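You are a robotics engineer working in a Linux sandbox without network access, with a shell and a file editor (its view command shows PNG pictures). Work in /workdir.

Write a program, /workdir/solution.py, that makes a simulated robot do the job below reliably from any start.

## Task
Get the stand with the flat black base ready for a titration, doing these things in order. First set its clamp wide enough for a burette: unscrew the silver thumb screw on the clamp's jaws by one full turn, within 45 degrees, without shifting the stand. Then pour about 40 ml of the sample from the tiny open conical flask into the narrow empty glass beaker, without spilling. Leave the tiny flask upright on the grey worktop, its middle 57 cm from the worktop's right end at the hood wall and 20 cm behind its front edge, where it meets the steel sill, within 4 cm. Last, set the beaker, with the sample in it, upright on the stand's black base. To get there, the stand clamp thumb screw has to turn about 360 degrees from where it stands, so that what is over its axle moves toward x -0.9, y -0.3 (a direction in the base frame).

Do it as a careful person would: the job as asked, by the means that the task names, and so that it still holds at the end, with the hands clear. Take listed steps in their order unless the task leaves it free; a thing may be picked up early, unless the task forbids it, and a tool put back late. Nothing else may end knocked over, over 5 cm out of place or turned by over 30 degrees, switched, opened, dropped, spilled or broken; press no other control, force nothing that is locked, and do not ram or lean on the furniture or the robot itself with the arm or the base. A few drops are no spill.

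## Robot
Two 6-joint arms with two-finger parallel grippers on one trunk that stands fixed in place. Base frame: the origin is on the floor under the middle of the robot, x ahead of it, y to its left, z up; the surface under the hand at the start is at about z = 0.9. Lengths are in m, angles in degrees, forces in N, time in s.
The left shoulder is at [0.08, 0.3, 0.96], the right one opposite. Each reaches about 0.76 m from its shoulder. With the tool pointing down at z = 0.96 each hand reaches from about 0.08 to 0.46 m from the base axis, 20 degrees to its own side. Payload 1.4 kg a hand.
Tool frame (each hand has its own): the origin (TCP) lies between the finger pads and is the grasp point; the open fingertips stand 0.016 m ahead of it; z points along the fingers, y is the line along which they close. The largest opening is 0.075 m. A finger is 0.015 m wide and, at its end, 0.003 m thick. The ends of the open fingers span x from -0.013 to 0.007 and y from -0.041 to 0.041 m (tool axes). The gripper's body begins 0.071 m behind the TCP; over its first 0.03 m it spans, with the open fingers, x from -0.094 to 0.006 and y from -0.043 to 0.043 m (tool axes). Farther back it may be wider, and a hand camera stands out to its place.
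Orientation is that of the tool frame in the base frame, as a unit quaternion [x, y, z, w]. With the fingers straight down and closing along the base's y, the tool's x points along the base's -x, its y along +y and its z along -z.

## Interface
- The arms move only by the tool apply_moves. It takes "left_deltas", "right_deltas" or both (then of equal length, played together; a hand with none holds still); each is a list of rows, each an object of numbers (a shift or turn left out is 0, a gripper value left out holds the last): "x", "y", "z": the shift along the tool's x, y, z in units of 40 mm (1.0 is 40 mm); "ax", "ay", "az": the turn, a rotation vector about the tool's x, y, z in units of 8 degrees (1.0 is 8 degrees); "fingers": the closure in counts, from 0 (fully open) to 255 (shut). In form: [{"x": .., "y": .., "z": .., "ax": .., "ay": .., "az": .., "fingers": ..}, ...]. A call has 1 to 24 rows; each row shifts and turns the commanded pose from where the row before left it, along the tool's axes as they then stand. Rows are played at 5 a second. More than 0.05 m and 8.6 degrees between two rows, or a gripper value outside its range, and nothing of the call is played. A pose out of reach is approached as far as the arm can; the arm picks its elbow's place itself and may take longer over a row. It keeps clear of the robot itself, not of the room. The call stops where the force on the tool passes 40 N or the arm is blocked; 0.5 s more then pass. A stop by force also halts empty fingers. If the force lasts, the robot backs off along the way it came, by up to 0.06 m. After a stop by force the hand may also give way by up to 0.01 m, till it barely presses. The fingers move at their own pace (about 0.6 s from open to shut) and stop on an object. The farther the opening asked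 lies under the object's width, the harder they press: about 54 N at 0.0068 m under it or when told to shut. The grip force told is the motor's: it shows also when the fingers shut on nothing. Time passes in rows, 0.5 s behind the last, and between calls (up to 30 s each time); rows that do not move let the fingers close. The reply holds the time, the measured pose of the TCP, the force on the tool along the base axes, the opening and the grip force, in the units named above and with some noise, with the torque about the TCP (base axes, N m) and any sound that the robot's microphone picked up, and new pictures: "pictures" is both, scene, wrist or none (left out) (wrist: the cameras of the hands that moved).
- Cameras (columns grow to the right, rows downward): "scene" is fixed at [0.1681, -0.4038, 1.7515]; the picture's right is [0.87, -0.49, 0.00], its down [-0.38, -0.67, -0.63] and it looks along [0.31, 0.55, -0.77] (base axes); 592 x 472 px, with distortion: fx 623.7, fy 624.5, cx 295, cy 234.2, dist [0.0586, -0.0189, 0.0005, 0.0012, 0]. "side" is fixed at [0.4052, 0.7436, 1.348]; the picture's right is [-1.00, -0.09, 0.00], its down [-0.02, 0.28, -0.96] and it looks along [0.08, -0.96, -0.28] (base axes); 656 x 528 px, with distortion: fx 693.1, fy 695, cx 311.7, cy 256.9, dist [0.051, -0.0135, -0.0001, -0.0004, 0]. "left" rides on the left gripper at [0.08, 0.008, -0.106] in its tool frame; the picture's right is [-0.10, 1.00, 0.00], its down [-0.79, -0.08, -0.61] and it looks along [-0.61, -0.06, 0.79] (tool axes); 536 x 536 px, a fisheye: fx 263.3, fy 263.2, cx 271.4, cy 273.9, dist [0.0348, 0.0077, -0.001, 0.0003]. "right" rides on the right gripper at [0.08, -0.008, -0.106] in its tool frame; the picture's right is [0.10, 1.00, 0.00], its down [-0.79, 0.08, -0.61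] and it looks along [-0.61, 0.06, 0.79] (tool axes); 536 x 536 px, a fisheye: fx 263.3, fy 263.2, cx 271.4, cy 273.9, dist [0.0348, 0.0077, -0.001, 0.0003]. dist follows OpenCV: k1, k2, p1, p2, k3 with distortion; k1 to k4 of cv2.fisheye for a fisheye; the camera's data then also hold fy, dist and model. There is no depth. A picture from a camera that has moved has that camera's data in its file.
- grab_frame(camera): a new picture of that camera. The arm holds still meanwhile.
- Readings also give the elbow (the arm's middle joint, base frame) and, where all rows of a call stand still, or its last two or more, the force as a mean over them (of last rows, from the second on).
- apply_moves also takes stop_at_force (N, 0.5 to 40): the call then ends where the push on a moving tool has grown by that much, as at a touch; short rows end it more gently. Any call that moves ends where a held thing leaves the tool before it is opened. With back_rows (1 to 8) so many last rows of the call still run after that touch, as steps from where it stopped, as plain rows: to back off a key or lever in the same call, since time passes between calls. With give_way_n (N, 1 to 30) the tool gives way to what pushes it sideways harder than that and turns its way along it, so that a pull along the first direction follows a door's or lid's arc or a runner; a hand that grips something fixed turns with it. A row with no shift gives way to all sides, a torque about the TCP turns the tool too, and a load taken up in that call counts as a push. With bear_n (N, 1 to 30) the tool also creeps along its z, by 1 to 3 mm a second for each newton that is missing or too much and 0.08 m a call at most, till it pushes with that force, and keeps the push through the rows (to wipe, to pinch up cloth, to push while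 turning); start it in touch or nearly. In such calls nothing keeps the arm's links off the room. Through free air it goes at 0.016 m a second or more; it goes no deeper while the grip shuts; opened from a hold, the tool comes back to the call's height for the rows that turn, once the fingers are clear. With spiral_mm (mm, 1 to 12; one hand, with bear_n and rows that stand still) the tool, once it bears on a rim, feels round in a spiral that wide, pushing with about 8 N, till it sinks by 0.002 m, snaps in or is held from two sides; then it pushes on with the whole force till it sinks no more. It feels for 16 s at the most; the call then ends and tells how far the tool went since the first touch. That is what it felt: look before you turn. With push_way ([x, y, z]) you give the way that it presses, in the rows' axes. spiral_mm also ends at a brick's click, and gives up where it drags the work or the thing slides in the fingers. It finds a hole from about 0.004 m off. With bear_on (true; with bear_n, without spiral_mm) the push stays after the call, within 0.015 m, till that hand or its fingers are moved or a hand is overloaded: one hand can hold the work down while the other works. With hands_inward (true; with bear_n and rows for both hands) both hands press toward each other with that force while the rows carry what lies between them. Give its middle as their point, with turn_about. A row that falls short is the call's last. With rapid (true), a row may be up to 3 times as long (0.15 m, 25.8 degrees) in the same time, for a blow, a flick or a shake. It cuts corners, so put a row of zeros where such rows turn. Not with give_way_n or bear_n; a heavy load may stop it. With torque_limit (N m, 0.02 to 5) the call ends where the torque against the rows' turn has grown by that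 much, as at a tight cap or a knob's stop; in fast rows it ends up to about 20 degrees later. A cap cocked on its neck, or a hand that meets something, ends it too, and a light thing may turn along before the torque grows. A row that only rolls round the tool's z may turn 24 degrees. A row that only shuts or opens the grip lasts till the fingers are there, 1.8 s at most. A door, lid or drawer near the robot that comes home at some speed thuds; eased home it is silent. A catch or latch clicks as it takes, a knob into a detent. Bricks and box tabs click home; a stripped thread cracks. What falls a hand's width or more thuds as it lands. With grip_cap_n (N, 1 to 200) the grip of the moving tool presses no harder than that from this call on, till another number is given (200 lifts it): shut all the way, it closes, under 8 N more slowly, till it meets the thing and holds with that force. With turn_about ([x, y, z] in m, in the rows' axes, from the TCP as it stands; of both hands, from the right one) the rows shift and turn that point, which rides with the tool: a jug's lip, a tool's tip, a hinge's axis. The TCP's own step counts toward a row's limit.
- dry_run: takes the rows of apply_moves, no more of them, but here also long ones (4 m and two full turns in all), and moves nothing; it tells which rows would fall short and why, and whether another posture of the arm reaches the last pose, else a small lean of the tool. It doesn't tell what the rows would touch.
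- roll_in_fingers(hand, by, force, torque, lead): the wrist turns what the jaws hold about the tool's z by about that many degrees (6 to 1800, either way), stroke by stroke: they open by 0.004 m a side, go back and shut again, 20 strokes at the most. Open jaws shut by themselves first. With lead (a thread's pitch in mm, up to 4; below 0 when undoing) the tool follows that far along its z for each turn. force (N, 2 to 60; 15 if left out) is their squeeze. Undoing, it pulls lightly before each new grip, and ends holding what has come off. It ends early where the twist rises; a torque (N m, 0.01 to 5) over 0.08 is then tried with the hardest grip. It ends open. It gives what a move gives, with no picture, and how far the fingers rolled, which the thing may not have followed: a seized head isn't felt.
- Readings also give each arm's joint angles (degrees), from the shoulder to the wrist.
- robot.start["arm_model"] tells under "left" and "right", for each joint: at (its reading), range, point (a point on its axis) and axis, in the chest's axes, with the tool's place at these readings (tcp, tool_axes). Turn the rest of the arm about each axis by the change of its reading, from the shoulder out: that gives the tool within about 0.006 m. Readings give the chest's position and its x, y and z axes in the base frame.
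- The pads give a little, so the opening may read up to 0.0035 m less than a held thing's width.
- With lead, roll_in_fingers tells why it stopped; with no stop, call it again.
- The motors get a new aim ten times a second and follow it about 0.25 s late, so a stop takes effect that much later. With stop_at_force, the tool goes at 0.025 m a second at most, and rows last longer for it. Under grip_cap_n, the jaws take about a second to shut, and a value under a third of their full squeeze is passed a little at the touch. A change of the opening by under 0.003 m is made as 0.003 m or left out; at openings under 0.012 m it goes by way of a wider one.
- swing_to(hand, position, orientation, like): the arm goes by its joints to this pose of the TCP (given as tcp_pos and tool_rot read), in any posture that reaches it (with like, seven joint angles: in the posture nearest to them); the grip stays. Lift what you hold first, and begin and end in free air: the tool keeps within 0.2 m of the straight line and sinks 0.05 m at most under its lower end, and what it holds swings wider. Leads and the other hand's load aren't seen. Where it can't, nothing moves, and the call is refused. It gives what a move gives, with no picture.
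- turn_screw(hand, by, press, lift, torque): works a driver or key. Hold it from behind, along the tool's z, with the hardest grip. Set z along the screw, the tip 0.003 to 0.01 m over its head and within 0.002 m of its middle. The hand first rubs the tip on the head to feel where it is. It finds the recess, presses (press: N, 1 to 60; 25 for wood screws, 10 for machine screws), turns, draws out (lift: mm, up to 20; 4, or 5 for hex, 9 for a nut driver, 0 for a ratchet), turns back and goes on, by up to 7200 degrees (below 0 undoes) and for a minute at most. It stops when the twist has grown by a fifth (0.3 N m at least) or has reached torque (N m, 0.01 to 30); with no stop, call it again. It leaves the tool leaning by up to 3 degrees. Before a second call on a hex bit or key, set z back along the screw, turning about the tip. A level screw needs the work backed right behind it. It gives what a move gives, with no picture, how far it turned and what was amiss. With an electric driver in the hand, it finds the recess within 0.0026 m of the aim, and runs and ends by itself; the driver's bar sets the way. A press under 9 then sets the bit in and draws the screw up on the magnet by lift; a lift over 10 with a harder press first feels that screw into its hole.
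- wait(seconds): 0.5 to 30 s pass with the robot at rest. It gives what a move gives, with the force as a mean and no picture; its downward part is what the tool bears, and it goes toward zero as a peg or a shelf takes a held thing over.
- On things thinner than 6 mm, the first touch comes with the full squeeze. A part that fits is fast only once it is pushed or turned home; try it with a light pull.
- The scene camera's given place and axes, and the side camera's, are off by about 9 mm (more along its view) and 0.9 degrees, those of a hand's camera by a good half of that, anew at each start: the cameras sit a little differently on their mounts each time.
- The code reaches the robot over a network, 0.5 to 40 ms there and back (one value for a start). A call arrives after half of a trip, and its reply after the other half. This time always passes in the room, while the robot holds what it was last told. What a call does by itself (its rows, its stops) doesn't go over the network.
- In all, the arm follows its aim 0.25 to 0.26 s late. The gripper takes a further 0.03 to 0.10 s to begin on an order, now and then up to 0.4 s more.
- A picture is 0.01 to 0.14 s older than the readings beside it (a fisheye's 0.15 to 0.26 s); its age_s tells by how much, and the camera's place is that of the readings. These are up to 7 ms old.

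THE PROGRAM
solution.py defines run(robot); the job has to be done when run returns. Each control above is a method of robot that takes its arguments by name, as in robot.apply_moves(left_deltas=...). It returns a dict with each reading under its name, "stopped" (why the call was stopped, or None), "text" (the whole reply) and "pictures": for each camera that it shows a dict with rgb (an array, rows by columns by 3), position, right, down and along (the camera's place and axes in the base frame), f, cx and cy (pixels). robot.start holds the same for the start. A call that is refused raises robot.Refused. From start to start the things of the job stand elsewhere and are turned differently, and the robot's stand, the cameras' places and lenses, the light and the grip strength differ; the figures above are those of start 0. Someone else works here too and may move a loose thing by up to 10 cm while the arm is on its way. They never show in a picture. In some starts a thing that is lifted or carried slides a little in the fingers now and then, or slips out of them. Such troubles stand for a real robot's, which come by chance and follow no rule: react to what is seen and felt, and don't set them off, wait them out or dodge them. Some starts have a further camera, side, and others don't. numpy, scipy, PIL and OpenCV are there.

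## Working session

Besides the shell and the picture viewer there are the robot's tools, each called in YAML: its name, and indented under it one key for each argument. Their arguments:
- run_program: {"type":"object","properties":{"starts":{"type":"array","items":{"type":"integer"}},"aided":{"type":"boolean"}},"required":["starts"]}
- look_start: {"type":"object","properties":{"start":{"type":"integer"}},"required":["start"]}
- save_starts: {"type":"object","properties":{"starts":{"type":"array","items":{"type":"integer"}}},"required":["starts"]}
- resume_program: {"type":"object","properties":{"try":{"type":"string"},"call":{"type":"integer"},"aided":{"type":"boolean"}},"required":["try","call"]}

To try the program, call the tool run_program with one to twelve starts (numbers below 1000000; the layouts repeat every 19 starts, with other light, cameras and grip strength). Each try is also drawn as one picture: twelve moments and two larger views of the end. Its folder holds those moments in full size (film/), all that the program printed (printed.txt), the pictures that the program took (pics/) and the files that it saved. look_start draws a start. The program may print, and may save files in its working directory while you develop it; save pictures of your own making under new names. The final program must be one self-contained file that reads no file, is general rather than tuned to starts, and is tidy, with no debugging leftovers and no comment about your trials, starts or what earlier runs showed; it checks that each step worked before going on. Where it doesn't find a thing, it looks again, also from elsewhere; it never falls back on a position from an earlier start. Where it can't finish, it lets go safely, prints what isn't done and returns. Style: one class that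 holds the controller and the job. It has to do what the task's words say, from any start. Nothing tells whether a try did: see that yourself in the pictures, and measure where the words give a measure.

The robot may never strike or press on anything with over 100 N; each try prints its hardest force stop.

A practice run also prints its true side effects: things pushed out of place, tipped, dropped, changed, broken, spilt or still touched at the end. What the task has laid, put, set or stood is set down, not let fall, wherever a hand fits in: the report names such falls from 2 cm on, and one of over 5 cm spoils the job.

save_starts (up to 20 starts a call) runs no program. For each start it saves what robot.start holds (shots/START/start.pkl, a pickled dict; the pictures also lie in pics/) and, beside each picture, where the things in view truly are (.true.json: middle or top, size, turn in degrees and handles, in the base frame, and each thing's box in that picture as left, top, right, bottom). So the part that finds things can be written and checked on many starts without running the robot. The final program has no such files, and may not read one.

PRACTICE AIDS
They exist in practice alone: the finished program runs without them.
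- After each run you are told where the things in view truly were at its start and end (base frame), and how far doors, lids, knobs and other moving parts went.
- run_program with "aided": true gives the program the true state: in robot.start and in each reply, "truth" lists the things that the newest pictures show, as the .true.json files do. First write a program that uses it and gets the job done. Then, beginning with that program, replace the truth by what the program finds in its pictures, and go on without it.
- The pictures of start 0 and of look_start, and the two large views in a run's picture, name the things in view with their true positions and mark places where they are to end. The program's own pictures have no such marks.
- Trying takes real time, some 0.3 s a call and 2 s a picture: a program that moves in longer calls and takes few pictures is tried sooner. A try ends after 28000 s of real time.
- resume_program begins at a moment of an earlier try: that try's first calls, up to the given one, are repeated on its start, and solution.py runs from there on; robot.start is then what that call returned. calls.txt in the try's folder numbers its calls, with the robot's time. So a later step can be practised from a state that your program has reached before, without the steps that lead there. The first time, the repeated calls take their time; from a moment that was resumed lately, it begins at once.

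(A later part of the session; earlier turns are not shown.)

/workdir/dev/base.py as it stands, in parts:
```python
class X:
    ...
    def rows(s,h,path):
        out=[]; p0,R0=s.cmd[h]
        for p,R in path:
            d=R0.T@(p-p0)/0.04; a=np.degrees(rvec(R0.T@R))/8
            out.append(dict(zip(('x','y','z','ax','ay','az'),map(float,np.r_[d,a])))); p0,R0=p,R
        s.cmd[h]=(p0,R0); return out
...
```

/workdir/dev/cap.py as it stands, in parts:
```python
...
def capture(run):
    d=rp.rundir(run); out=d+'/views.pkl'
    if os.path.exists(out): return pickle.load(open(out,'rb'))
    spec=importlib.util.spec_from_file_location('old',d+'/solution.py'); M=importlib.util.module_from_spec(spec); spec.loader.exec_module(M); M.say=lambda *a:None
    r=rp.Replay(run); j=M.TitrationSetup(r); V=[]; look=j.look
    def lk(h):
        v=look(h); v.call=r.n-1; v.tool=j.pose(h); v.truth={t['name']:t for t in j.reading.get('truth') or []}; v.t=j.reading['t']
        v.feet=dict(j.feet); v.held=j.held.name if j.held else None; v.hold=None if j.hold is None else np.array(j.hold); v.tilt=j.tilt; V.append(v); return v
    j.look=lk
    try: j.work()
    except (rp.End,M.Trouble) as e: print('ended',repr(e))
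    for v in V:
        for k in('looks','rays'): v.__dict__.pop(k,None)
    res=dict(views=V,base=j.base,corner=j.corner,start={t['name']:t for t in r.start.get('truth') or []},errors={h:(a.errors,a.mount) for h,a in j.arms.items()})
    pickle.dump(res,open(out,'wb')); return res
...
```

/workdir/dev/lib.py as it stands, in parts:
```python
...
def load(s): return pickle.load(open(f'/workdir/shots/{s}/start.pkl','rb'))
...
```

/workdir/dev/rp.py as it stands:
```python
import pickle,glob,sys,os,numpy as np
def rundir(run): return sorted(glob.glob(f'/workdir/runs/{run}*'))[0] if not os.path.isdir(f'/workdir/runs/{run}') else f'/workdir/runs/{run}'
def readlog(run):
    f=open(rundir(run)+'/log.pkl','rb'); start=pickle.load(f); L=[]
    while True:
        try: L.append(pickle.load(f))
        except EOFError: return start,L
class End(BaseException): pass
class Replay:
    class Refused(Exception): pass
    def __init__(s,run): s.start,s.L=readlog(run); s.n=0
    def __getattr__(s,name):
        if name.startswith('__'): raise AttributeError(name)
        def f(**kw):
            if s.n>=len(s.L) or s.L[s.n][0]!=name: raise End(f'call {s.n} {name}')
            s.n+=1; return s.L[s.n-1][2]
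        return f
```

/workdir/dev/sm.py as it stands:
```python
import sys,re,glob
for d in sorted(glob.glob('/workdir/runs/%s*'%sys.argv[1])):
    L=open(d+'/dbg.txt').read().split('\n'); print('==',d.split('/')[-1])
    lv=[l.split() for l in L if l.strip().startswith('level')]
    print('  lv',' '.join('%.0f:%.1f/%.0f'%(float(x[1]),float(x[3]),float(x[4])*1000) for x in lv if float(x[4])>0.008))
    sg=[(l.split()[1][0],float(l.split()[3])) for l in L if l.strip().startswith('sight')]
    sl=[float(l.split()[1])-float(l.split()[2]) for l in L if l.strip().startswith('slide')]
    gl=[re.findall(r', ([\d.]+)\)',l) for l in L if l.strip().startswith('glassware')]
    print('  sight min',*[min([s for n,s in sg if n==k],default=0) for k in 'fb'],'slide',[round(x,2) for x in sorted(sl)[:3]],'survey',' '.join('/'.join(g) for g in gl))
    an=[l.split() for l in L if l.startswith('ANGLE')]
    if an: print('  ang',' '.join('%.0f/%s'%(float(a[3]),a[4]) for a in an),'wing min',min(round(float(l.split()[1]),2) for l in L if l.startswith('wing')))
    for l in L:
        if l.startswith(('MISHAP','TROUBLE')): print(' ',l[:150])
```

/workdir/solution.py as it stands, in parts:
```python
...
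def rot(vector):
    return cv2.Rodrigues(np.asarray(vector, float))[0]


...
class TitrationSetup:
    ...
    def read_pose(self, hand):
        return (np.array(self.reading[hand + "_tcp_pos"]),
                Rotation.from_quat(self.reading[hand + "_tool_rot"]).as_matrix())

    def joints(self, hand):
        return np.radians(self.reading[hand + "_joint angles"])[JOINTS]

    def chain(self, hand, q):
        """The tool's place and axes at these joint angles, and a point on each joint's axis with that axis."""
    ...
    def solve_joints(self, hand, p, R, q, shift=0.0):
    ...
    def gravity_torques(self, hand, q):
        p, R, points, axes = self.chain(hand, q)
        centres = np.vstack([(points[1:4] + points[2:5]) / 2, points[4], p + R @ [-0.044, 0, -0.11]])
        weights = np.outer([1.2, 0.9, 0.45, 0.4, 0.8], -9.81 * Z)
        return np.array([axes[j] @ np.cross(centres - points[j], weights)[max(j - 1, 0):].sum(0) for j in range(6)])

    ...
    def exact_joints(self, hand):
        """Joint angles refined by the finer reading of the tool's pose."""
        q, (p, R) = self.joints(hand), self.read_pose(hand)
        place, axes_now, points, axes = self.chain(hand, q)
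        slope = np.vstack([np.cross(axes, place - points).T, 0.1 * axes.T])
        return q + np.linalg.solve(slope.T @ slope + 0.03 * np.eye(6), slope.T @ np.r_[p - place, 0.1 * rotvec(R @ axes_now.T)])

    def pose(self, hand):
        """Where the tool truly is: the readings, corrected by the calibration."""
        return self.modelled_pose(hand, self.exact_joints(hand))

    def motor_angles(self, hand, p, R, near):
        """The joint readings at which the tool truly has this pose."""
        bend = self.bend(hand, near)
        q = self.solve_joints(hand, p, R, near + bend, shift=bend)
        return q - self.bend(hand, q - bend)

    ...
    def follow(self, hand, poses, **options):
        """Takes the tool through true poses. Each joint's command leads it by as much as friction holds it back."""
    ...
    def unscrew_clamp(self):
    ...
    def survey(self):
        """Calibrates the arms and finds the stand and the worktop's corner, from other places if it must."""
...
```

run_program:
  starts: [106,107,108,109]
  aided: true

```text
start 106: the program ran to its end; ended at 606 s after 392 calls; force stops 0; side effects: none; picture: runs/020_start106/film.png
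truly, at the start (base frame, m): stand clamp thumb screw middle [0.607, -0.092, 1.11], turned to 0.0 degrees (shut 0.0, open 720.0); tiny conical flask middle [0.534, 0.147, 0.953], turned 148.0 degrees; narrow beaker middle [0.48, 0.05, 0.941], turned -90.0 degrees; hood worktop middle [0.775, 0.905, 0.885], turned -90.0 degrees; retort stand base top [0.567, -0.087, 0.919], turned -90.0 degrees; spare hose middle [0.477, -0.26, 0.892]; heat knob middle [0.479, 0.335, 0.966], turned to 0.0 degrees (shut 0.0, open 270.0); stir knob middle [0.479, 0.24, 0.966], turned to 90.0 degrees (shut 0.0, open 270.0); pliers middle [0.521, -0.341, 0.907], turned 173.0 degrees; pliers handle middle [0.507, -0.368, 0.907], turned to -0.0 degrees (shut 0.0, open 24.0); pump plug middle [0.341, -0.505, 0.985], turned -117.0 degrees; hotplate power switch middle [0.549, 0.208, 0.929], turned to 11.0 degrees (shut -11.0, open 11.0); white wipe middle [0.542, -0.436, 0.901], its own corners [[0.486, -0.409, 0.901], [0.489, -0.409, 0.902], [0.598, -0.412, 0.902], [0.595, -0.412, 0.901]], 55% lying open; hotplate stirrer middle [0.563, 0.288, 1.15], turned -90.0 degrees; cold water valve middle [0.33, -0.501, 1.135], turned to 180.0 degrees (shut 0.0, open 180.0); filter flask middle [0.63, -0.321, 0.975], turned -90.0 degrees
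truly, at the end (base frame, m): stand clamp thumb screw middle [0.601, -0.102, 1.11], turned to 386.4 degrees (shut 0.0, open 720.0); tiny conical flask middle [0.651, 0.108, 0.953], turned 139.0 degrees; narrow beaker middle [0.552, -0.076, 0.961], turned -104.0 degrees; hood worktop middle [0.775, 0.905, 0.885], turned -90.0 degrees; retort stand base top [0.562, -0.094, 0.919], turned -95.0 degrees; cold water valve middle [0.33, -0.501, 1.135], turned to 180.0 degrees (shut 0.0, open 180.0); air valve middle [0.33, -0.501, 1.209], turned to -0.0 degrees (shut 0.0, open 180.0); pump plug middle [0.341, -0.505, 0.985], turned -117.0 degrees; nitrogen valve middle [0.33, -0.501, 1.279], turned to -0.0 degrees (shut 0.0, open 180.0); heat knob middle [0.479, 0.335, 0.966], turned to 0.0 degrees (shut 0.0, open 270.0); stir knob middle [0.479, 0.24, 0.966], turned to 90.0 degrees (shut 0.0, open 270.0); spare hose middle [0.477, -0.26, 0.892]; pliers middle [0.521, -0.341, 0.907], turned 173.0 degrees; pliers handle middle [0.507, -0.368, 0.907], turned to -0.0 degrees (shut 0.0, open 24.0); large flask middle [0.598, 0.29, 1.101], turned -104.0 degrees; thermometer middle [0.598, 0.286, 1.166], turned -135.0 degrees
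truly, parts that move: stand clamp thumb screw turns from 0 (shut) to 720 (open) degrees: 0 at the start, 0 to 386.4 on the way, 386.4 at the end; heat knob turns from 0 (shut) to 270 (open) degrees: 0 at the start, 0 to 0 on the way, 0 at the end; stir knob turns from 0 (shut) to 270 (open) degrees: 90 at the start, 90 to 90 on the way, 90 at the end; pliers handle turns from 0 (shut) to 24 (open) degrees: -0 at the start, -0 to -0 on the way, -0 at the end; hotplate power switch turns from -11 (shut) to 11 (open) degrees: 11 at the start, 11 to 11 on the way, 11 at the end; cold water valve turns from 0 (shut) to 180 (open) degrees: 180 at the start, 180 to 180 on the way, 180 at the end; air valve turns from 0 (shut) to 180 (open) degrees: -0 at the start, -0 to -0 on the way, -0 at the end; nitrogen valve turns from 0 (shut) to 180 (open) degrees: -0 at the start, -0 to -0 on the way, -0 at the end
Done; the beaker shows about 44 ml.

start 107: the program ran to its end; ended at 560 s after 357 calls; force stops 0; side effects: none; picture: runs/020_start107/film.png
truly, at the start (base frame, m): stand clamp thumb screw middle [0.557, -0.192, 1.11], turned to 0.0 degrees (shut 0.0, open 720.0); tiny conical flask middle [0.481, 0.047, 0.953], turned -179.0 degrees; narrow beaker middle [0.462, -0.045, 0.941], turned 104.0 degrees; hood worktop middle [0.725, 0.805, 0.885], turned -90.0 degrees; retort stand base top [0.517, -0.187, 0.919], turned -90.0 degrees; heat knob middle [0.429, 0.235, 0.966], turned to 0.0 degrees (shut 0.0, open 270.0); pump plug middle [0.291, -0.605, 0.985], turned -117.0 degrees; cold water valve middle [0.28, -0.601, 1.135], turned to 180.0 degrees (shut 0.0, open 180.0); stir knob middle [0.429, 0.14, 0.966], turned to 90.0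 degrees (shut 0.0, open 270.0); air valve middle [0.28, -0.601, 1.209], turned to -0.0 degrees (shut 0.0, open 180.0); pliers handle middle [0.457, -0.468, 0.907], turned to -0.0 degrees (shut 0.0, open 24.0); hotplate stirrer middle [0.513, 0.188, 1.15], turned -90.0 degrees; spare hose middle [0.427, -0.36, 0.892]; pliers middle [0.471, -0.441, 0.907], turned 173.0 degrees; large flask middle [0.548, 0.19, 1.101], turned -104.0 degrees; nitrogen valve middle [0.28, -0.601, 1.279], turned to -0.0 degrees (shut 0.0, open 180.0)
truly, at the end (base frame, m): stand clamp thumb screw middle [0.556, -0.192, 1.11], turned to 364.0 degrees (shut 0.0, open 720.0); tiny conical flask middle [0.595, 0.0, 0.953], turned 175.0 degrees; narrow beaker middle [0.506, -0.185, 0.961], turned 108.0 degrees; hood worktop middle [0.725, 0.805, 0.885], turned -90.0 degrees; retort stand base top [0.517, -0.187, 0.919], turned -90.0 degrees; heat knob middle [0.429, 0.235, 0.966], turned to 0.0 degrees (shut 0.0, open 270.0); stir knob middle [0.429, 0.14, 0.966], turned to 90.0 degrees (shut 0.0, open 270.0); cold water valve middle [0.28, -0.601, 1.135], turned to 180.0 degrees (shut 0.0, open 180.0); spare hose middle [0.427, -0.36, 0.892]; stand clamp jaw middle [0.527, -0.175, 1.109], turned to 0.1 degrees (shut 0.0, open 55.0); air valve middle [0.28, -0.601, 1.209], turned to -0.0 degrees (shut 0.0, open 180.0); large flask middle [0.548, 0.19, 1.101], turned -104.0 degrees; thermometer middle [0.548, 0.186, 1.166], turned -135.0 degrees; hotplate stirrer middle [0.513, 0.188, 1.15], turned -90.0 degrees; nitrogen valve middle [0.28, -0.601, 1.279], turned to -0.0 degrees (shut 0.0, open 180.0); pliers middle [0.471, -0.441, 0.907], turned 173.0 degrees
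truly, parts that move: stand clamp thumb screw turns from 0 (shut) to 720 (open) degrees: 0 at the start, 0 to 364 on the way, 364 at the end; heat knob turns from 0 (shut) to 270 (open) degrees: 0 at the start, 0 to 0 on the way, 0 at the end; cold water valve turns from 0 (shut) to 180 (open) degrees: 180 at the start, 180 to 180 on the way, 180 at the end; stir knob turns from 0 (shut) to 270 (open) degrees: 90 at the start, 90 to 90 on the way, 90 at the end; air valve turns from 0 (shut) to 180 (open) degrees: -0 at the start, -0 to -0 on the way, -0 at the end; pliers handle turns from 0 (shut) to 24 (open) degrees: -0 at the start, -0 to -0 on the way, -0 at the end; nitrogen valve turns from 0 (shut) to 180 (open) degrees: -0 at the start, -0 to -0 on the way, -0 at the end; hotplate power switch turns from -11 (shut) to 11 (open) degrees: 11 at the start, 11 to 11 on the way, 11 at the end
Done; the beaker shows about 42 ml.

start 108: the program ran to its end; ended at 544 s after 345 calls; force stops 0; side effects: none; picture: runs/020_start108/film.png
truly, at the start (base frame, m): stand clamp thumb screw middle [0.557, -0.142, 1.11], turned to 0.0 degrees (shut 0.0, open 720.0); tiny conical flask middle [0.448, 0.108, 0.953], turned 98.0 degrees; narrow beaker middle [0.482, 0.012, 0.941], turned -170.0 degrees; hood worktop middle [0.725, 0.855, 0.885], turned -90.0 degrees; retort stand base top [0.517, -0.137, 0.919], turned -90.0 degrees; funnel adaptor middle [0.58, -0.379, 1.059], turned -90.0 degrees; filter flask middle [0.58, -0.371, 0.975], turned -90.0 degrees; heat knob middle [0.429, 0.285, 0.966], turned to 0.0 degrees (shut 0.0, open 270.0); spare hose middle [0.427, -0.31, 0.892]; funnel clamp middle [0.58, -0.416, 1.09], turned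 -90.0 degrees; pliers middle [0.471, -0.391, 0.907], turned 173.0 degrees; filter funnel middle [0.58, -0.372, 1.167], turned -62.0 degrees; stir knob middle [0.429, 0.19, 0.966], turned to 90.0 degrees (shut 0.0, open 270.0); pliers handle middle [0.457, -0.418, 0.907], turned to -0.0 degrees (shut 0.0, open 24.0); stand clamp jaw middle [0.527, -0.124, 1.109], turned to 0.2 degrees (shut 0.0, open 55.0); spout cap middle [0.615, -0.464, 1.032], turned -172.0 degrees
truly, at the end (base frame, m): stand clamp thumb screw middle [0.555, -0.144, 1.11], turned to 359.7 degrees (shut 0.0, open 720.0); tiny conical flask middle [0.614, 0.051, 0.953], turned 101.0 degrees; narrow beaker middle [0.505, -0.137, 0.961], turned -169.0 degrees; hood worktop middle [0.725, 0.855, 0.885], turned -90.0 degrees; retort stand base top [0.516, -0.139, 0.919], turned -91.0 degrees; heat knob middle [0.429, 0.285, 0.966], turned to 0.0 degrees (shut 0.0, open 270.0); cold water valve middle [0.28, -0.551, 1.135], turned to 180.0 degrees (shut 0.0, open 180.0); stir knob middle [0.429, 0.19, 0.966], turned to 90.0 degrees (shut 0.0, open 270.0); air valve middle [0.28, -0.551, 1.209], turned to -0.0 degrees (shut 0.0, open 180.0); nitrogen valve middle [0.28, -0.551, 1.279], turned to -0.0 degrees (shut 0.0, open 180.0); spare hose middle [0.427, -0.31, 0.892]; pump plug middle [0.291, -0.555, 0.985], turned -117.0 degrees; large flask middle [0.548, 0.24, 1.101], turned -104.0 degrees; thermometer middle [0.548, 0.236, 1.166], turned -135.0 degrees; hotplate stirrer middle [0.513, 0.238, 1.15], turned -90.0 degrees; pliers middle [0.471, -0.391, 0.907], turned 173.0 degrees
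truly, parts that move: stand clamp thumb screw turns from 0 (shut) to 720 (open) degrees: 0 at the start, 0 to 359.7 on the way, 359.7 at the end; heat knob turns from 0 (shut) to 270 (open) degrees: 0 at the start, 0 to 0 on the way, 0 at the end; stir knob turns from 0 (shut) to 270 (open) degrees: 90 at the start, 90 to 90 on the way, 90 at the end; pliers handle turns from 0 (shut) to 24 (open) degrees: -0 at the start, -0 to -0 on the way, -0 at the end; stand clamp jaw turns from 0 (shut) to 55 (open) degrees: 0.2 at the start, 0.1 to 0.2 on the way, 0.1 at the end; cold water valve turns from 0 (shut) to 180 (open) degrees: 180 at the start, 180 to 180 on the way, 180 at the end; hotplate power switch turns from -11 (shut) to 11 (open) degrees: 11 at the start, 11 to 11 on the way, 11 at the end; air valve turns from 0 (shut) to 180 (open) degrees: -0 at the start, -0 to -0 on the way, -0 at the end
Done; the beaker shows about 42 ml.

start 109: the program ran to its end; ended at 578 s after 372 calls; force stops 0; side effects: none; picture: runs/020_start109/film.png
truly, at the start (base frame, m): stand clamp thumb screw middle [0.557, -0.192, 1.11], turned to 0.0 degrees (shut 0.0, open 720.0); tiny conical flask middle [0.48, 0.057, 0.953], turned 92.0 degrees; narrow beaker middle [0.507, -0.033, 0.941], turned -87.0 degrees; hood worktop middle [0.725, 0.805, 0.885], turned -90.0 degrees; retort stand base top [0.517, -0.187, 0.919], turned -90.0 degrees; heat knob middle [0.429, 0.235, 0.966], turned to 0.0 degrees (shut 0.0, open 270.0); pump plug middle [0.291, -0.605, 0.985], turned -117.0 degrees; cold water valve middle [0.28, -0.601, 1.135], turned to 180.0 degrees (shut 0.0, open 180.0); stir knob middle [0.429, 0.14, 0.966], turned to 90.0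 degrees (shut 0.0, open 270.0); air valve middle [0.28, -0.601, 1.209], turned to -0.0 degrees (shut 0.0, open 180.0); pliers handle middle [0.457, -0.468, 0.907], turned to -0.0 degrees (shut 0.0, open 24.0); spare hose middle [0.427, -0.36, 0.892]; pliers middle [0.471, -0.441, 0.907], turned 173.0 degrees; hotplate stirrer middle [0.513, 0.188, 1.15], turned -90.0 degrees; large flask middle [0.548, 0.19, 1.101], turned -104.0 degrees; nitrogen valve middle [0.28, -0.601, 1.279], turned to -0.0 degrees (shut 0.0, open 180.0)
truly, at the end (base frame, m): stand clamp thumb screw middle [0.554, -0.194, 1.11], turned to 382.8 degrees (shut 0.0, open 720.0); tiny conical flask middle [0.592, 0.003, 0.953], turned 100.0 degrees; narrow beaker middle [0.5, -0.185, 0.961], turned -118.0 degrees; hood worktop middle [0.725, 0.805, 0.885], turned -90.0 degrees; retort stand base top [0.514, -0.187, 0.919], turned -93.0 degrees; heat knob middle [0.429, 0.235, 0.966], turned to 0.0 degrees (shut 0.0, open 270.0); stand clamp jaw middle [0.525, -0.175, 1.109], turned to 0.1 degrees (shut 0.0, open 55.0); spare hose middle [0.427, -0.36, 0.892]; stir knob middle [0.429, 0.14, 0.966], turned to 90.0 degrees (shut 0.0, open 270.0); cold water valve middle [0.28, -0.601, 1.135], turned to 180.0 degrees (shut 0.0, open 180.0); air valve middle [0.28, -0.601, 1.209], turned to -0.0 degrees (shut 0.0, open 180.0); pliers middle [0.471, -0.441, 0.907], turned 173.0 degrees; large flask middle [0.548, 0.19, 1.101], turned -104.0 degrees; nitrogen valve middle [0.28, -0.601, 1.279], turned to -0.0 degrees (shut 0.0, open 180.0); pliers handle middle [0.457, -0.468, 0.907], turned to -0.0 degrees (shut 0.0, open 24.0); thermometer middle [0.548, 0.186, 1.166], turned -135.0 degrees
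truly, parts that move: stand clamp thumb screw turns from 0 (shut) to 720 (open) degrees: 0 at the start, 0 to 382.8 on the way, 382.8 at the end; heat knob turns from 0 (shut) to 270 (open) degrees: 0 at the start, 0 to 0 on the way, 0 at the end; cold water valve turns from 0 (shut) to 180 (open) degrees: 180 at the start, 180 to 180 on the way, 180 at the end; stir knob turns from 0 (shut) to 270 (open) degrees: 90 at the start, 90 to 90 on the way, 90 at the end; air valve turns from 0 (shut) to 180 (open) degrees: -0 at the start, -0 to -0 on the way, -0 at the end; pliers handle turns from 0 (shut) to 24 (open) degrees: -0 at the start, -0 to -0 on the way, -0 at the end; nitrogen valve turns from 0 (shut) to 180 (open) degrees: -0 at the start, -0 to -0 on the way, -0 at the end; hotplate power switch turns from -11 (shut) to 11 (open) degrees: 11 at the start, 11 to 11 on the way, 11 at the end
Done; the beaker shows about 40 ml.
```

```bash
cd /workdir/dev; python3 sm.py 020; cat > t64.py <<'EOF'
import sys,rp,numpy as np,glob
from scipy.spatial.transform import Rotation
for d in sorted(sum([glob.glob('/workdir/runs/%s*/log.pkl'%a) for a in sys.argv[1:]],[])):
    run=d.split('/')[-2]; s,L=rp.readlog(run); last=None; print('==',run); lastn=0
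    for n,(name,kw,r) in enumerate(L):
        T={t['name']:t for t in r.get('truth') or []}; w=T.get('stand clamp thumb screw')
        if w is None: continue
        c=np.array(w['centre'])
        if last is not None and np.linalg.norm(c-last)>0.0011: print('  calls',lastn,n,name,'t',r['t'],((c-last)*1000).round(),'angle',w.get('now'))
        if last is None or np.linalg.norm(c-last)>0.0011: last=c
        lastn=n
EOF
python3 t64.py 020; grep -v "^ *\(sight\|slide\|down\|level\|view\|roomiest\)" ../runs/020_start106/dbg.txt | cut -c1-130 | head -90
```

```text
== 020_start106
  lv 90:10.5/10 92:11.2/13 94:13.8/21 96:15.5/23 98:17.5/24 100:17.8/23 102:19.8/24 102:19.0/21 103:22.0/19 50:22.0/29
  sight min 0.28 0.234 slide [0.04, 0.06, 0.06] survey 0.29/0.33 0.26/0.31 0.26/0.31
  ang 135/135.8 185/188.4 290/288.3 315/315.8 385/386.4 wing min 0.47
== 020_start107
  lv 90:10.8/12 92:12.5/28 94:16.2/26 96:17.8/25 98:19.5/25 99:18.0/25 100:20.2/25 101:20.0/22 102:21.0/25 50:21.2/29
  sight min 0.279 0.278 slide [0.04, 0.05, 0.07] survey 0.29/0.32 0.27/0.31 0.29/0.3
  ang 35/31.4 140/135.7 210/205.5 320/315.0 370/364.0 wing min 0.61
== 020_start108
  lv 65:24.2/9 68:23.5/10 71:23.2/10 88:7.5/24 90:11.2/11 92:13.0/26 94:16.5/19 96:19.5/20 97:18.0/18 98:20.0/20 99:20.2/20 100:20.0/21 101:20.2/19 101:21.5/21 50:21.2/31
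  sight min 0.301 0.236 slide [0.03, 0.05, 0.08] survey 0.32/0.31 0.27/0.31 0.31/0.31
  ang 135/134.7 180/181.3 315/314.1 360/359.7 wing min 0.61
== 020_start109
  lv 90:12.0/10 92:15.8/21 94:16.8/17 96:20.2/19 97:18.5/18 98:19.2/18 99:21.8/17 50:20.5/26
  sight min 0.307 0.237 slide [0.07, 0.08, 0.09] survey 0.3/0.28 0.24/0.31 0.27/0.29
  ang 105/106.4 135/135.7 170/174.0 210/209.4 315/316.6 385/382.8 wing min 0.61
== 020_start106
  calls 98 99 apply_moves t 160.8 [-2. -2.  0.] angle 180.0
  calls 149 150 apply_moves t 233.8 [-1. -2.  0.] angle 321.6
  calls 155 156 apply_moves t 244.4 [-2. -4.  1.] angle 376.5
  calls 157 158 apply_moves t 246.8 [-1. -2. -1.] angle 377.1
== 020_start107
== 020_start108
  calls 133 134 apply_moves t 215.6 [-2. -2.  0.] angle 358.5
== 020_start109
  calls 112 113 apply_moves t 184.9 [-1.  0.  1.] angle 167.2
  calls 114 115 apply_moves t 187.3 [-2. -1. -1.] angle 166.5
base 1.2384611 [ 0.5736 -0.0873  0.912  -0.0464] 0.9109752767104189
corner -0.12299999999999983 -0.3979999999999997 1.0
wing 0.6543191203474998 0.6198136788606643 [-0.0005 -0.0005  0.0025] 160
      miss [-0.1  0.3 -3.5] [0. 0. 0.]
      miss [-2.6  0.4 -2.5] [-0.1  0.2 -2.1]
      miss [1.4 1.1 1.1] [-1.6  0.4 -3.6]
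   ready 41 127.5 w 0.0302 0.0 err [ 0.6  1.7 -0.9]
   pinched 41 130.6 w 0.0061 10.5 err [0.5 0.8 0.1]
   turned 117 138.8 w 0.0065 15.4 err [ 3.3 -0.9 -1.8]
wing 0.6716607556740443 0.5358788522084554 [-0.0015  0.      0.001 ] 115
ANGLE 136.74305759419383 turned 135.0 135.8
      miss [0.9 0.7 0.7] [-0.8  1.1 -3. ]
   ready 27 154.0 w 0.0306 0.0 err [ 0.6  1.  -0.6]
   pinched 27 156.1 w 0.0217 20.0 err [ 0.9 -0.4  0. ]
   turned 74 162.4 w 0.0217 20.7 err [ 1.1 -0.8 -3.5]
wing 0.6722086769342422 0.548384674390157 [-0.001  -0.0005 -0.0005] 165
ANGLE 181.71067600398572 turned 185.0 188.4
      miss [-2.  -0.6 -2. ] [-0.3  1.5 -2.6]
   ready 41 179.3 w 0.0296 0.0 err [-0.6 -2.8  0.4]
   pinched 41 181.8 w 0.0175 9.0 err [ 0.  -0.4  0.5]
   turned 88 188.1 w 0.0061 26.4 err [-0.5 -0.5 -3.2]
wing 0.7116077667474747 0.6296860279639562 [ 0.0005 -0.0005  0.0005] 90
ANGLE 288.0 turned 290.0 288.3
      miss [1.6 0.9 3.5] [-1.4  1.1 -3.8]
      miss [0.5 0.8 0.3] [-0.5  1.6 -1.6]
   ready 90 208.8 w 0.0302 0.1 err [-0.1  0.3 -1. ]
   pinched 90 212.4 w 0.0052 10.5 err [ 0.8 -0.2  0.1]
   turned 116 217.7 w 0.0069 12.9 err [ 2.   0.3 -2.1]
wing 0.6376635275284449 0.5208211841185888 [-0.0005  0.      0.    ] 115
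ANGLE 315.8328636781751 turned 315.0 315.8
      miss [-0.4 -0.8 -3. ] [-0.1  2.1 -1.5]
      miss [-3.1 -0.5 -1.8] [-0.4  1.7 -3.3]
      miss [0.1 0.5 2.5] [-2.2  1.3 -4.3]
   ready 27 237.7 w 0.0299 0.0 err [2.3 1.1 0.6]
   pinched 27 239.9 w 0.0215 17.9 err [2.2 0.9 0.6]
   turned 62 245.9 w 0.0205 19.2 err [ 1.   0.6 -4.1]
wing 0.47075293044249217 0.4485006805260976 [-0.001   0.0015  0.003 ] 110
wing 0.5570263576507568 0.5155455470085144 [-0.003 -0.008 -0.004] 5
ANGLE 349.8063335577546 turned 385.0 386.4
  glassware 3 ('flask', array([0.537, 0.126, 0.893]), 0.29) ('beaker', array([0.481, 0.031, 0.894]), 0.33) t[0.534, 0.147, 0.953]/
  base [ 0.5736 -0.0873  0.912  -0.0464] [ 0.5664 -0.094   0.9132 -0.1223] 0.7300518353780111
      miss [0.7 0.3 0.6] [0. 0. 0.]
  grip 0.0276 29.6 [0.076  0.     0.0435] t[0.534, 0.146, 0.953]/1/0.9 n[0.48, 0.05, 0.941]/0/0.9
  glassware 3 ('flask', array([0.651, 0.082, 0.892]), 0.26) ('beaker', array([0.483, 0.03 , 0.894]), 0.31) t[0.651, 0.108, 0.953]/
  base [ 0.5736 -0.0873  0.912  -0.0464] [ 0.5669 -0.0953  0.9124 -0.1206] 0.7616475423177084
      miss [ 0.3  0.3 -0.6] [0.4 0.2 0.4]
  grip 0.0607 19.3 [0.0402 0.     0.0281] t[0.651, 0.108, 0.953]/0/0.9 n[0.48, 0.048, 0.941]/1/0.9
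  glassware 3 ('flask', array([0.653, 0.082, 0.891]), 0.26) ('beaker', array([ 0.549, -0.098,  0.914]), 0.31) t[0.651, 0.108, 0.95
  base [ 0.5736 -0.0873  0.912  -0.0464] [ 0.5707 -0.0964  0.9118 -0.1182] 0.8186193005792026
```

```bash
cd /workdir/dev; for s in 107 108 109; do echo == $s; grep  "^ *\(ready\|pinched\|turned\|ANGLE\)" ../runs/020_start$s/dbg.txt | cut -c1-130 | paste - - - - | sed -e 's/  */ /g' -e 's/\t/|/g' | cut -c1-220; done; cat t43.py; python3 - <<'EOF'
import rp
s,L=rp.readlog('020_start106')
print([t for t in L[150][2]['truth'] if 'stand' in t['name']])
print(L[156][2]['text'][:900])
EOF
```

```text
== 107
 ready 67 126.2 w 0.0302 0.0 err [0.2 0.2 0.8]| pinched 67 128.8 w 0.0192 16.7 err [ 1.1 -0.3 0.7]| turned 98 134.3 w 0.0192 16.6 err [ 1.8 -0.6 0.6]|ANGLE 30.92105263157896 turned 35.0 31.4
 ready 41 150.1 w 0.0302 0.0 err [-0.9 -1.5 0.3]| pinched 41 153.9 w 0.0058 12.5 err [ 2.2 -0.1 1.6]| turned 117 162.2 w 0.005 16.9 err [4.4 0.3 0.2]|ANGLE 141.74305759419383 turned 140.0 135.7
 ready 27 180.2 w 0.03 0.0 err [-0.7 -1.1 -0.1]| pinched 27 182.6 w 0.0218 16.9 err [1.3 0.1 1.4]| turned 74 188.8 w 0.0218 16.9 err [ 2.5 -0.8 -0.3]|ANGLE 187.0 turned 210.0 205.5
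 ready 41 206.3 w 0.0298 0.1 err [ 2.5 0.7 -0. ]| pinched 41 209.9 w 0.0046 12.4 err [ 5.1 -0.9 1.8]| turned 117 218.2 w 0.0048 16.2 err [6.8 0.6 0.2]|ANGLE 321.74305759419383 turned 320.0 315.0
 ready 27 233.7 w 0.03 0.2 err [0.7 1.1 0.5]| pinched 27 236.1 w 0.0218 17.2 err [2.3 0.1 1. ]| turned 67 242.0 w 0.0218 17.5 err [ 3. -0. 0.3]|ANGLE 360.0 turned 370.0 364.0
== 108
 ready 41 122.1 w 0.0301 0.1 err [-0. 0.3 -2. ]| pinched 41 124.8 w 0.006 7.9 err [ 0.9 -0.5 -2. ]| turned 116 133.5 w 0.0046 11.7 err [ 3. -0.4 -3.8]|ANGLE 135.9757050820333 turned 135.0 134.7
 ready 27 151.6 w 0.0297 0.1 err [-1.7 0.8 -1.4]| pinched 27 154.7 w 0.0216 16.5 err [-0.8 -0.3 -1.1]| turned 74 161.0 w 0.0216 15.7 err [ 0.2 -0.3 -4.1]|ANGLE 181.71067600398572 turned 180.0 181.3
 ready 41 178.7 w 0.0297 0.0 err [ 0.1 0.1 -0. ]| pinched 41 181.9 w 0.006 17.2 err [ 0.7 -0.3 -1.1]| turned 116 190.1 w 0.0046 13.0 err [ 2.5 0.5 -6.4]|ANGLE 315.9757050820333 turned 315.0 314.1
 ready 27 207.7 w 0.0306 0.0 err [ 1. 1.7 -0.2]| pinched 27 210.5 w 0.0219 15.5 err [ 1.3 -0.2 0.6]| turned 71 217.1 w 0.0216 15.6 err [ 1.4 -0.4 -5.1]|ANGLE 358.7808879382643 turned 360.0 359.7
== 109
 ready 41 124.3 w 0.0301 0.1 err [ 2.2 1.7 -0.4]| pinched 41 126.6 w 0.0198 8.5 err [ 2.8 -0.1 -0.1]| turned 85 132.6 w 0.0045 11.1 err [ 3.4 -1.5 -1.9]|ANGLE 105.43865331842665 turned 105.0 106.4
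 ready 85 150.8 w 0.0294 0.1 err [-0.4 -0.7 -0.2]| pinched 85 154.5 w 0.0046 10.3 err [ 1. -0.8 0.1]| turned 117 160.0 w 0.0051 15.1 err [ 2.8 -0.1 -0.9]|ANGLE 136.69256448645172 turned 135.0 135.7
 ready 27 177.9 w 0.0301 0.1 err [-0.6 -1.1 1.5]| pinched 27 180.1 w 0.0218 17.7 err [ 0.3 -0.1 2. ]| turned 64 186.4 w 0.0213 19.5 err [ 1.1 2.2 -0.1]|ANGLE 172.31295342887313 turned 170.0 174.0
 ready 62 204.7 w 0.0302 0.1 err [ 0.7 -0.2 -1.5]| pinched 62 207.1 w 0.0194 20.1 err [ 1.3 0.1 -1.1]| turned 96 212.8 w 0.0195 20.7 err [ 1.4 -0.4 -1.6]|ANGLE 204.01315789473682 turned 210.0 209.4
 ready 41 228.6 w 0.0306 0.0 err [0.6 0.3 0.2]| pinched 41 231.8 w 0.0058 10.6 err [0.8 0. 0.2]| turned 117 240.1 w 0.0061 12.2 err [ 2. -0.8 -0.8]|ANGLE 316.74305759419383 turned 315.0 316.6
 ready 27 258.1 w 0.0301 0.1 err [-0.8 -0.4 -1.4]| pinched 27 260.3 w 0.0214 17.3 err [ 0.6 -0.1 -0.6]| turned 72 266.4 w 0.0216 18.1 err [ 0.7 -0.5 -1.7]|ANGLE 360.0 turned 385.0 382.8
import sys,pickle,numpy as np,rp
r=rp.Replay(sys.argv[1]); a,b=int(sys.argv[2]),int(sys.argv[3]); rep=dict(r.start)
for i,(n,kw,rr) in enumerate(r.L):
    rep.update(rr)
    if a<=i<b:
        T={t['name']:t for t in rep.get('truth') or []}
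        s=' '.join('%s%s/%s'%(k[0],t['centre'],t['tilt']) for k in('tiny conical flask','narrow beaker') if (t:=T.get(k)))
        if n=='grab_frame': print(i,'pic',s); continue
        print(i,n[:5],len(kw.get('left_deltas',[])),rep['t'],rep['left_tcp_pos'],rep['left_grip_width'],rep['left_grip_force'],rep['left_contact_force'],s,rep['stopped'] or '', [l for l in rep['text'].split('\n') if 'sound' in l.lower() or 'heard' in l.lower()] or '')
[{'name': 'stand clamp thumb screw', 'centre': [0.604, -0.096, 1.11], 'handles': [[0.605, -0.099, 1.11]], 'moves': 'turns', 'axis': [0.29, -0.96, 0.0], 'pivot': [0.6, -0.084, 1.11], 'now': 321.6, 'shut_open': [0.0, 720.0]}, {'name': 'retort stand base', 'top': [0.564, -0.089, 0.919], 'size': [0.08, 0.1], 'yaw': -92.0}, {'name': 'stand clamp jaw', 'centre': [0.575, -0.077, 1.109], 'moves': 'turns', 'axis': [0.0, 0.0, -1.0], 'pivot': [0.591, -0.079, 1.109], 'now': 0.1, 'shut_open': [0.0, 55.0]}, {'name': 'retort stand', 'centre': [0.577, -0.068, 1.21], 'size': [0.132, 0.202, 0.62], 'yaw': -92.0, 'tilt': 0, 'foot_top_z': [0.9, 1.52]}]
t: 244.4
left_tcp_pos: [0.2492, 0.3016, 1.1203]
left_tool_rot: [-0.003, 0.952, 0.001, 0.305]
left_contact_force: [0.3, -0.7, 0.1]
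left_ft_torque: [0.02, -0.03, 0.0]
left_grip_width: 0.075
left_grip_force: 0.0
left_joint angles: [-0.5, -30.6, 0.0, 96.7, 78.4, 89.9, -0.1]
left_elbow: [-0.0542, 0.2988, 1.1871]
right_tcp_pos: [0.5822, -0.117, 1.1235]
right_tool_rot: [-0.561, 0.343, 0.072, 0.75]
right_contact_force: [3.3, -0.3, 11.2]
right_ft_torque: [-0.26, 2.51, 0.78]
right_grip_width: 0.0205
right_grip_force: 19.0
right_joint angles: [6.4, 21.1, 0.0, 105.3, -50.6, 33.2, -41.2]
right_elbow: [0.1738, -0.2871, 1.2061]
right joints allow a turn about the tool's z of: [160.0, -60.0]
chest position: [0.0001, -0.0002, 0.9601]
chest axes: [[1.0, 0.0, 0.0], [0.0, 1.0, 0.0], [0.0, 0.0, 1.0]]
```

```bash
cd /workdir/dev; export OMP_NUM_THREADS=1; cat > t65.py <<'EOF'
# command minus reading per joint, by direction of the last motion (right arm, free moves)
import sys,glob,pickle,os; sys.path.insert(0,'/workdir')
from solution import *
import rp
def table(run,hand):
    s,L=rp.readlog(run); r=rp.Replay(run); j=TitrationSetup(r); p0,R0=j.read_pose(hand); out=[]; q=j.joints(hand); qc=q
    for n,(name,kw,rep) in enumerate(L):
        q0=j.exact_joints(hand); j.reading.update(rep); rows=kw.get(hand+'_deltas') if name=='apply_moves' else None
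        if not rows or 'fingers' in rows[0]:
            if out and name=='wait' and out[-1]['n']==n-1: out[-1]['settled']=j.exact_joints(hand)
            continue
        Q=[qc]
        for row in rows:
            p0=p0+R0@np.array([row[k] for k in 'xyz'])*0.04; R0=R0@rot(np.radians(8)*np.array([row[k] for k in('ax','ay','az')]))
            qc=j.solve_joints(hand,p0,R0,qc); Q.append(qc)
        out.append(dict(n=n,t=rep['t'],Q=np.array(Q),q0=q0,q=j.exact_joints(hand),w=j.reading[hand+'_grip_width'],f=j.reading[hand+'_grip_force'],g=j.gravity_torques(hand,qc)))
    return out
if __name__=='__main__':
  for d in sorted(sum([glob.glob('/workdir/runs/%s*/log.pkl'%a) for a in sys.argv[1:]],[])):
    run=d.split('/')[-2]; T=[t for t in table(run,'right') if t['f']<3 and len(t['Q'])<25]; print('==',run,len(T))
    E=np.degrees([t['Q'][-1]-t['q'] for t in T]); D=np.degrees([t['Q'][-1]-t['Q'][int(len(t['Q'])*0.5)] for t in T]); late=np.array([t['t']>95 for t in T])
    for k in range(6):
        up,dn=(D[:,k]>1.0)&late,(D[:,k]<-1.0)&late
        print('  j%d up %2d %.2f±%.2f  down %2d %.2f±%.2f'%(k,up.sum(),E[up,k].mean(),E[up,k].std(),dn.sum(),E[dn,k].mean(),E[dn,k].std()))
EOF
python3 t65.py 020 2>/dev/null; grep -h miss ../runs/020_start10[789]/dbg.txt | cut -c7-60 | paste - - - | head -20
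```

```text
== 020_start106 64
  j0 up  2 0.43±0.06  down  2 -0.04±0.16
  j1 up 17 0.71±0.27  down 11 -0.54±0.10
  j2 up  6 0.64±0.11  down 22 -0.41±0.51
  j3 up 18 0.29±0.37  down  9 -0.55±0.30
  j4 up  2 0.55±0.01  down  8 -0.19±0.16
  j5 up 16 0.23±0.21  down  9 -0.41±0.19
== 020_start107 49
  j0 up  1 -0.30±0.00  down  1 -0.22±0.00
  j1 up 10 0.48±0.26  down  9 -0.30±0.25
  j2 up  5 0.53±0.19  down 17 -0.39±0.49
  j3 up 12 0.68±0.57  down  9 -0.60±0.45
  j4 up  7 0.13±0.17  down  4 -0.47±0.29
  j5 up 10 0.04±0.27  down 11 -0.09±0.46
== 020_start108 45
  j0 up  1 1.18±0.00  down  1 -0.28±0.00
  j1 up 13 1.23±0.42  down  6 0.68±0.67
  j2 up  3 0.23±1.01  down 15 -1.17±0.42
  j3 up 10 -0.19±0.67  down  8 -1.08±0.77
  j4 up  6 0.85±0.26  down  1 -0.56±0.00
  j5 up 12 0.24±0.41  down  4 -0.87±0.44
miss [-0.4 -0.6  0.4] [0. 0. 0.]	miss [-0.7 -0.8 -1.4] [-0.2 -0.4  0.2]	miss [ 0.8 -0.5  4.1] [-0.6 -0.8 -0.6]
miss [-0.8 -0.1 -1. ] [-0.1 -1.1  1.9]	miss [-0.8  1.4  2.1] [-0.6 -1.2  1.2]	miss [ 0.7 -0.2  1.2] [-1.1 -0.4  2.5]
miss [1.3 0.6 0.6] [0. 0. 0.]	miss [ 0.7  0.5 -1.6] [0.8 0.4 0.4]	miss [ 0.9  1.7 -0.6] [0. 0. 0.]
miss [ 2.4  3.2 -0.5] [ 0.5  1.  -0.4]	miss [ 1.6  0.2 -1.7] [ 2.   2.9 -0.7]	miss [0.1 0.1 0.2] [ 2.9  3.  -1.7]
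miss [ 2.6  2.5 -1.5] [ 3.   3.  -1.6]	miss [1.3 0.5 1.4] [ 4.5  4.5 -2.5]	miss [-0.8  2.7  0.8] [0. 0. 0.]
miss [-0.7  2.1 -1.2] [-0.5  1.6  0.5]	miss [0.4 1.5 2.3] [0. 0. 0.]	miss [ 0.5 -0.1 -0.7] [0.2 0.9 1.4]
miss [-0.4 -1.1 -3.4] [0.5 0.9 1. ]	miss [-1.4 -1.3 -0.3] [ 0.3  0.2 -1.1]	miss [-0.   1.6 -0.3] [-0.6 -0.6 -1.2]
miss [-0.1  0.1  0.7] [-0.6  0.4 -1.4]	miss [0.7 0.  6. ] [-0.7  0.5 -1. ]	miss [ 0.4  0.9 -1.4] [-0.2  0.5  2.6]
miss [ 0.9  1.6 -1.1] [0. 0. 0.]	miss [-1.6  1.4 -1.8] [ 0.6  1.  -0.6]	
```

```bash
cd /workdir/dev; export OMP_NUM_THREADS=1; cat > capf.py <<'EOF'
# replay the screw phase and keep each right-hand follow
import sys,os,pickle,importlib.util,numpy as np,rp,time
def capf(run):
    d=rp.rundir(run); out=d+'/follows.pkl'
    if os.path.exists(out): return pickle.load(open(out,'rb'))
    spec=importlib.util.spec_from_file_location('old',d+'/solution.py'); M=importlib.util.module_from_spec(spec); spec.loader.exec_module(M); M.say=lambda *a:None
    r=rp.Replay(run); j=M.TitrationSetup(r); F=[]; follow=j.follow
    def fw(hand,poses,**o):
        if hand!='right' or not j.calibrated: return follow(hand,poses,**o)
        arm=j.arms[hand]; q0=j.exact_joints(hand); c0=j.solve_joints(hand,*arm.command,q0); W=[]; q=q0
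        for p,R in poses: q=j.motor_angles(hand,p,R,q); W.append(q)
        f=j.reading['right_grip_force']; p0=j.pose(hand); ok=follow(hand,poses,**o); q1=j.exact_joints(hand)
        nxt=r.L[r.n][2] if r.L[r.n][0]=='wait' else None; old=dict(j.reading); q2=q1
        if nxt: j.reading.update(nxt); q2=j.exact_joints(hand); j.reading=old
        p,R,pts,ax=j.chain(hand,q1)
        F.append(dict(n=r.n-1,ok=ok,f=f,w=j.reading['right_grip_width'],q0=q0,c0=c0,W=np.array(W),c1=j.solve_joints(hand,*arm.command,q1),q1=q1,q2=q2,p0=p0,p1=j.pose(hand),want=poses[-1],J=np.cross(ax,p-pts),lim=arm.limits,g=j.gravity_torques(hand,q1),force=j.reading['right_contact_force'],wing=np.array(j.wing)))
        return ok
    j.follow=fw
    try: j.survey(); j.unscrew_clamp()
    except (rp.End,M.Trouble) as e: print('ended',repr(e))
    pickle.dump(F,open(out,'wb')); return F
if __name__=='__main__':
    for run in sys.argv[1:]: capf(run)
EOF
python3 capf.py 020_start106 020_start107 & python3 capf.py 020_start108 020_start109; wait; cat > t66.py <<'EOF'
import sys,glob,numpy as np; from capf import capf
np.set_printoptions(precision=2,suppress=True,linewidth=200,floatmode='fixed',sign=' ')
D=np.degrees
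for d in sorted(sum([glob.glob('/workdir/runs/%s*/log.pkl'%a) for a in sys.argv[1:]],[])):
    run=d.split('/')[-2]; print('==',run)
    for f in capf(run):
        if f['f']>4: print(f['n'],'%4.1f'%(f['w']*1000),'ok' if f['ok'] else 'NO','dq',D(f['W'][-1]-f['q0']).round().astype(int),'c-q',D(f['c1']-f['q2']),'q-w',D(f['q2']-f['W'][-1]),'e',((f['p1'][0]-f['want'][0])*1000).round().astype(int))
print(D(f['q1']),(f['J']*1000*np.pi/180).round(1).T)
EOF
python3 t66.py 020
```

```text
== 020_start106
82  6.5 ok dq [  -1   -3   54 -106   -2  -29] c-q [-0.01  1.01  0.12 -0.54 -0.65 -1.25] q-w [-0.10 -0.41  0.22 -0.06  0.87  1.01] e [ 1 -3  2]
99 21.7 ok dq [  -1  -12   60 -103   -3   12] c-q [ 0.27  0.93  0.12 -0.51  0.16 -0.56] q-w [-0.38 -0.33  0.43 -0.09  0.06  0.81] e [-1 -4  0]
116  6.1 ok dq [  -1   -7   54 -102   -2   11] c-q [ 0.43  0.79  0.14 -0.29  1.19  1.16] q-w [-0.47 -0.19  0.41 -0.31 -0.97 -0.91] e [-2 -3  0]
135  6.9 ok dq [  0   9   6 -36   0 -10] c-q [ 0.13  0.91  0.21 -0.82  0.04 -1.12] q-w [-0.24 -0.31  0.17  0.22  0.18  0.87] e [ 1 -3  0]
156 20.5 ok dq [ -1 -12  58 -98  -3  11] c-q [ 0.42  2.15  1.52 -5.10 -0.55 -9.83] q-w [-0.53 -1.55 -0.97  4.49  0.77 10.08] e [-2 -4  0]
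== 020_start107
77 19.2 ok dq [  0   8  26 -90  -2  29] c-q [-0.04  0.58  0.64 -0.80 -0.59  0.71] q-w [ 0.16  0.02 -0.09  0.20  0.81 -0.46] e [ 2  0  1]
95  5.0 ok dq [  -2   -1   58 -133   -7   -4] c-q [-0.06  0.61 -0.11 -0.50 -1.41 -0.78] q-w [ 0.18 -0.01 -0.16 -0.10  1.63  1.03] e [ 4 -2  2]
114 21.8 ok dq [  -2  -11   63 -130   -8   37] c-q [-0.06  0.29  0.73 -0.49 -0.30  0.32] q-w [-0.04  0.31 -0.18 -0.11  0.52 -0.07] e [ 2 -1 -1]
132  4.8 ok dq [  -2   -1   57 -132   -7   -4] c-q [-0.03  0.75  0.21 -1.47 -1.78 -0.19] q-w [ 0.15 -0.15 -0.48  0.87  2.00  0.44] e [ 5 -3  3]
149 21.8 ok dq [  -2  -15   60 -109   -8   30] c-q [-0.17  0.25  0.70 -0.57 -0.49  0.28] q-w [ 0.05  0.35 -0.15 -0.03  0.57 -0.03] e [ 2 -1 -2]
== 020_start108
78  4.6 ok dq [  -1    1   52 -116   -4  -20] c-q [ 0.21  1.55 -0.48 -0.78 -1.53 -1.28] q-w [-0.09 -0.95  0.97  0.17  1.75  1.04] e [ 0 -5  1]
97 21.6 ok dq [  -2   -8   56 -111   -5   22] c-q [ 0.24  1.33 -0.27 -0.79 -0.24 -0.25] q-w [-0.34 -0.73  0.82  0.19  0.46  0.50] e [-2 -4  0]
115  4.6 ok dq [  -1    1   52 -116   -4  -20] c-q [ 0.49  1.68 -1.00 -0.20 -1.39 -2.17] q-w [-0.37 -1.07  1.50 -0.40  1.61  1.92] e [-1 -7  0]
134 21.6 ok dq [  -2   -9   54 -105   -5   19] c-q [ 0.10  1.73 -0.70 -1.04 -1.50 -0.64] q-w [-0.22 -1.13  1.25  0.44  1.72  0.89] e [-1 -5 -1]
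== 020_start109
77  4.5 NO dq [  -2   -5   55 -127   -7   36] c-q [-0.03 -0.04 -0.06  0.19 -0.09 -0.02] q-w [-0.26 -2.05 -0.69  7.64  0.26 -3.73] e [ 2 -4  1]
94  5.1 ok dq [  0  14  11 -61   1   2] c-q [ 0.08  0.89 -0.12 -0.58 -0.93 -0.84] q-w [ 0.04 -0.29  0.20 -0.03  1.15  1.09] e [ 2 -2  1]
113 21.3 ok dq [  -3   -9   60 -128   -8   36] c-q [  0.06   2.39   2.02  -7.15  -0.80 -11.41] q-w [-0.16 -1.79 -1.47  6.55  1.02 11.66] e [-1  0 -1]
130 19.5 ok dq [  0   7  31 -97  -2  31] c-q [ 0.33  0.38  0.49  0.04  0.08  0.62] q-w [-0.21  0.22  0.06 -0.64  0.14 -0.37] e [ 0 -2  0]
148  6.1 ok dq [  -2    1   56 -133   -7   -5] c-q [ 0.07  0.91 -0.18 -0.35 -0.75 -0.79] q-w [ 0.05 -0.31  0.29 -0.25  0.97  1.04] e [ 1 -2  2]
167 21.6 ok dq [  -2  -10   59 -123   -8   35] c-q [ 0.07  0.71  0.34 -0.56  0.08  0.52] q-w [-0.19 -0.11  0.21 -0.04  0.14 -0.28] e [ 0 -2  0]
[  1.94 -30.70  95.38  76.49  88.28  -0.78] [[-0.20  3.00 -1.00 -3.70  0.10 -0.00]
 [ 3.40  0.10 -0.00 -0.10 -2.90  0.80]
 [ 0.00 -3.10 -5.40 -2.00 -0.10  0.00]]
```

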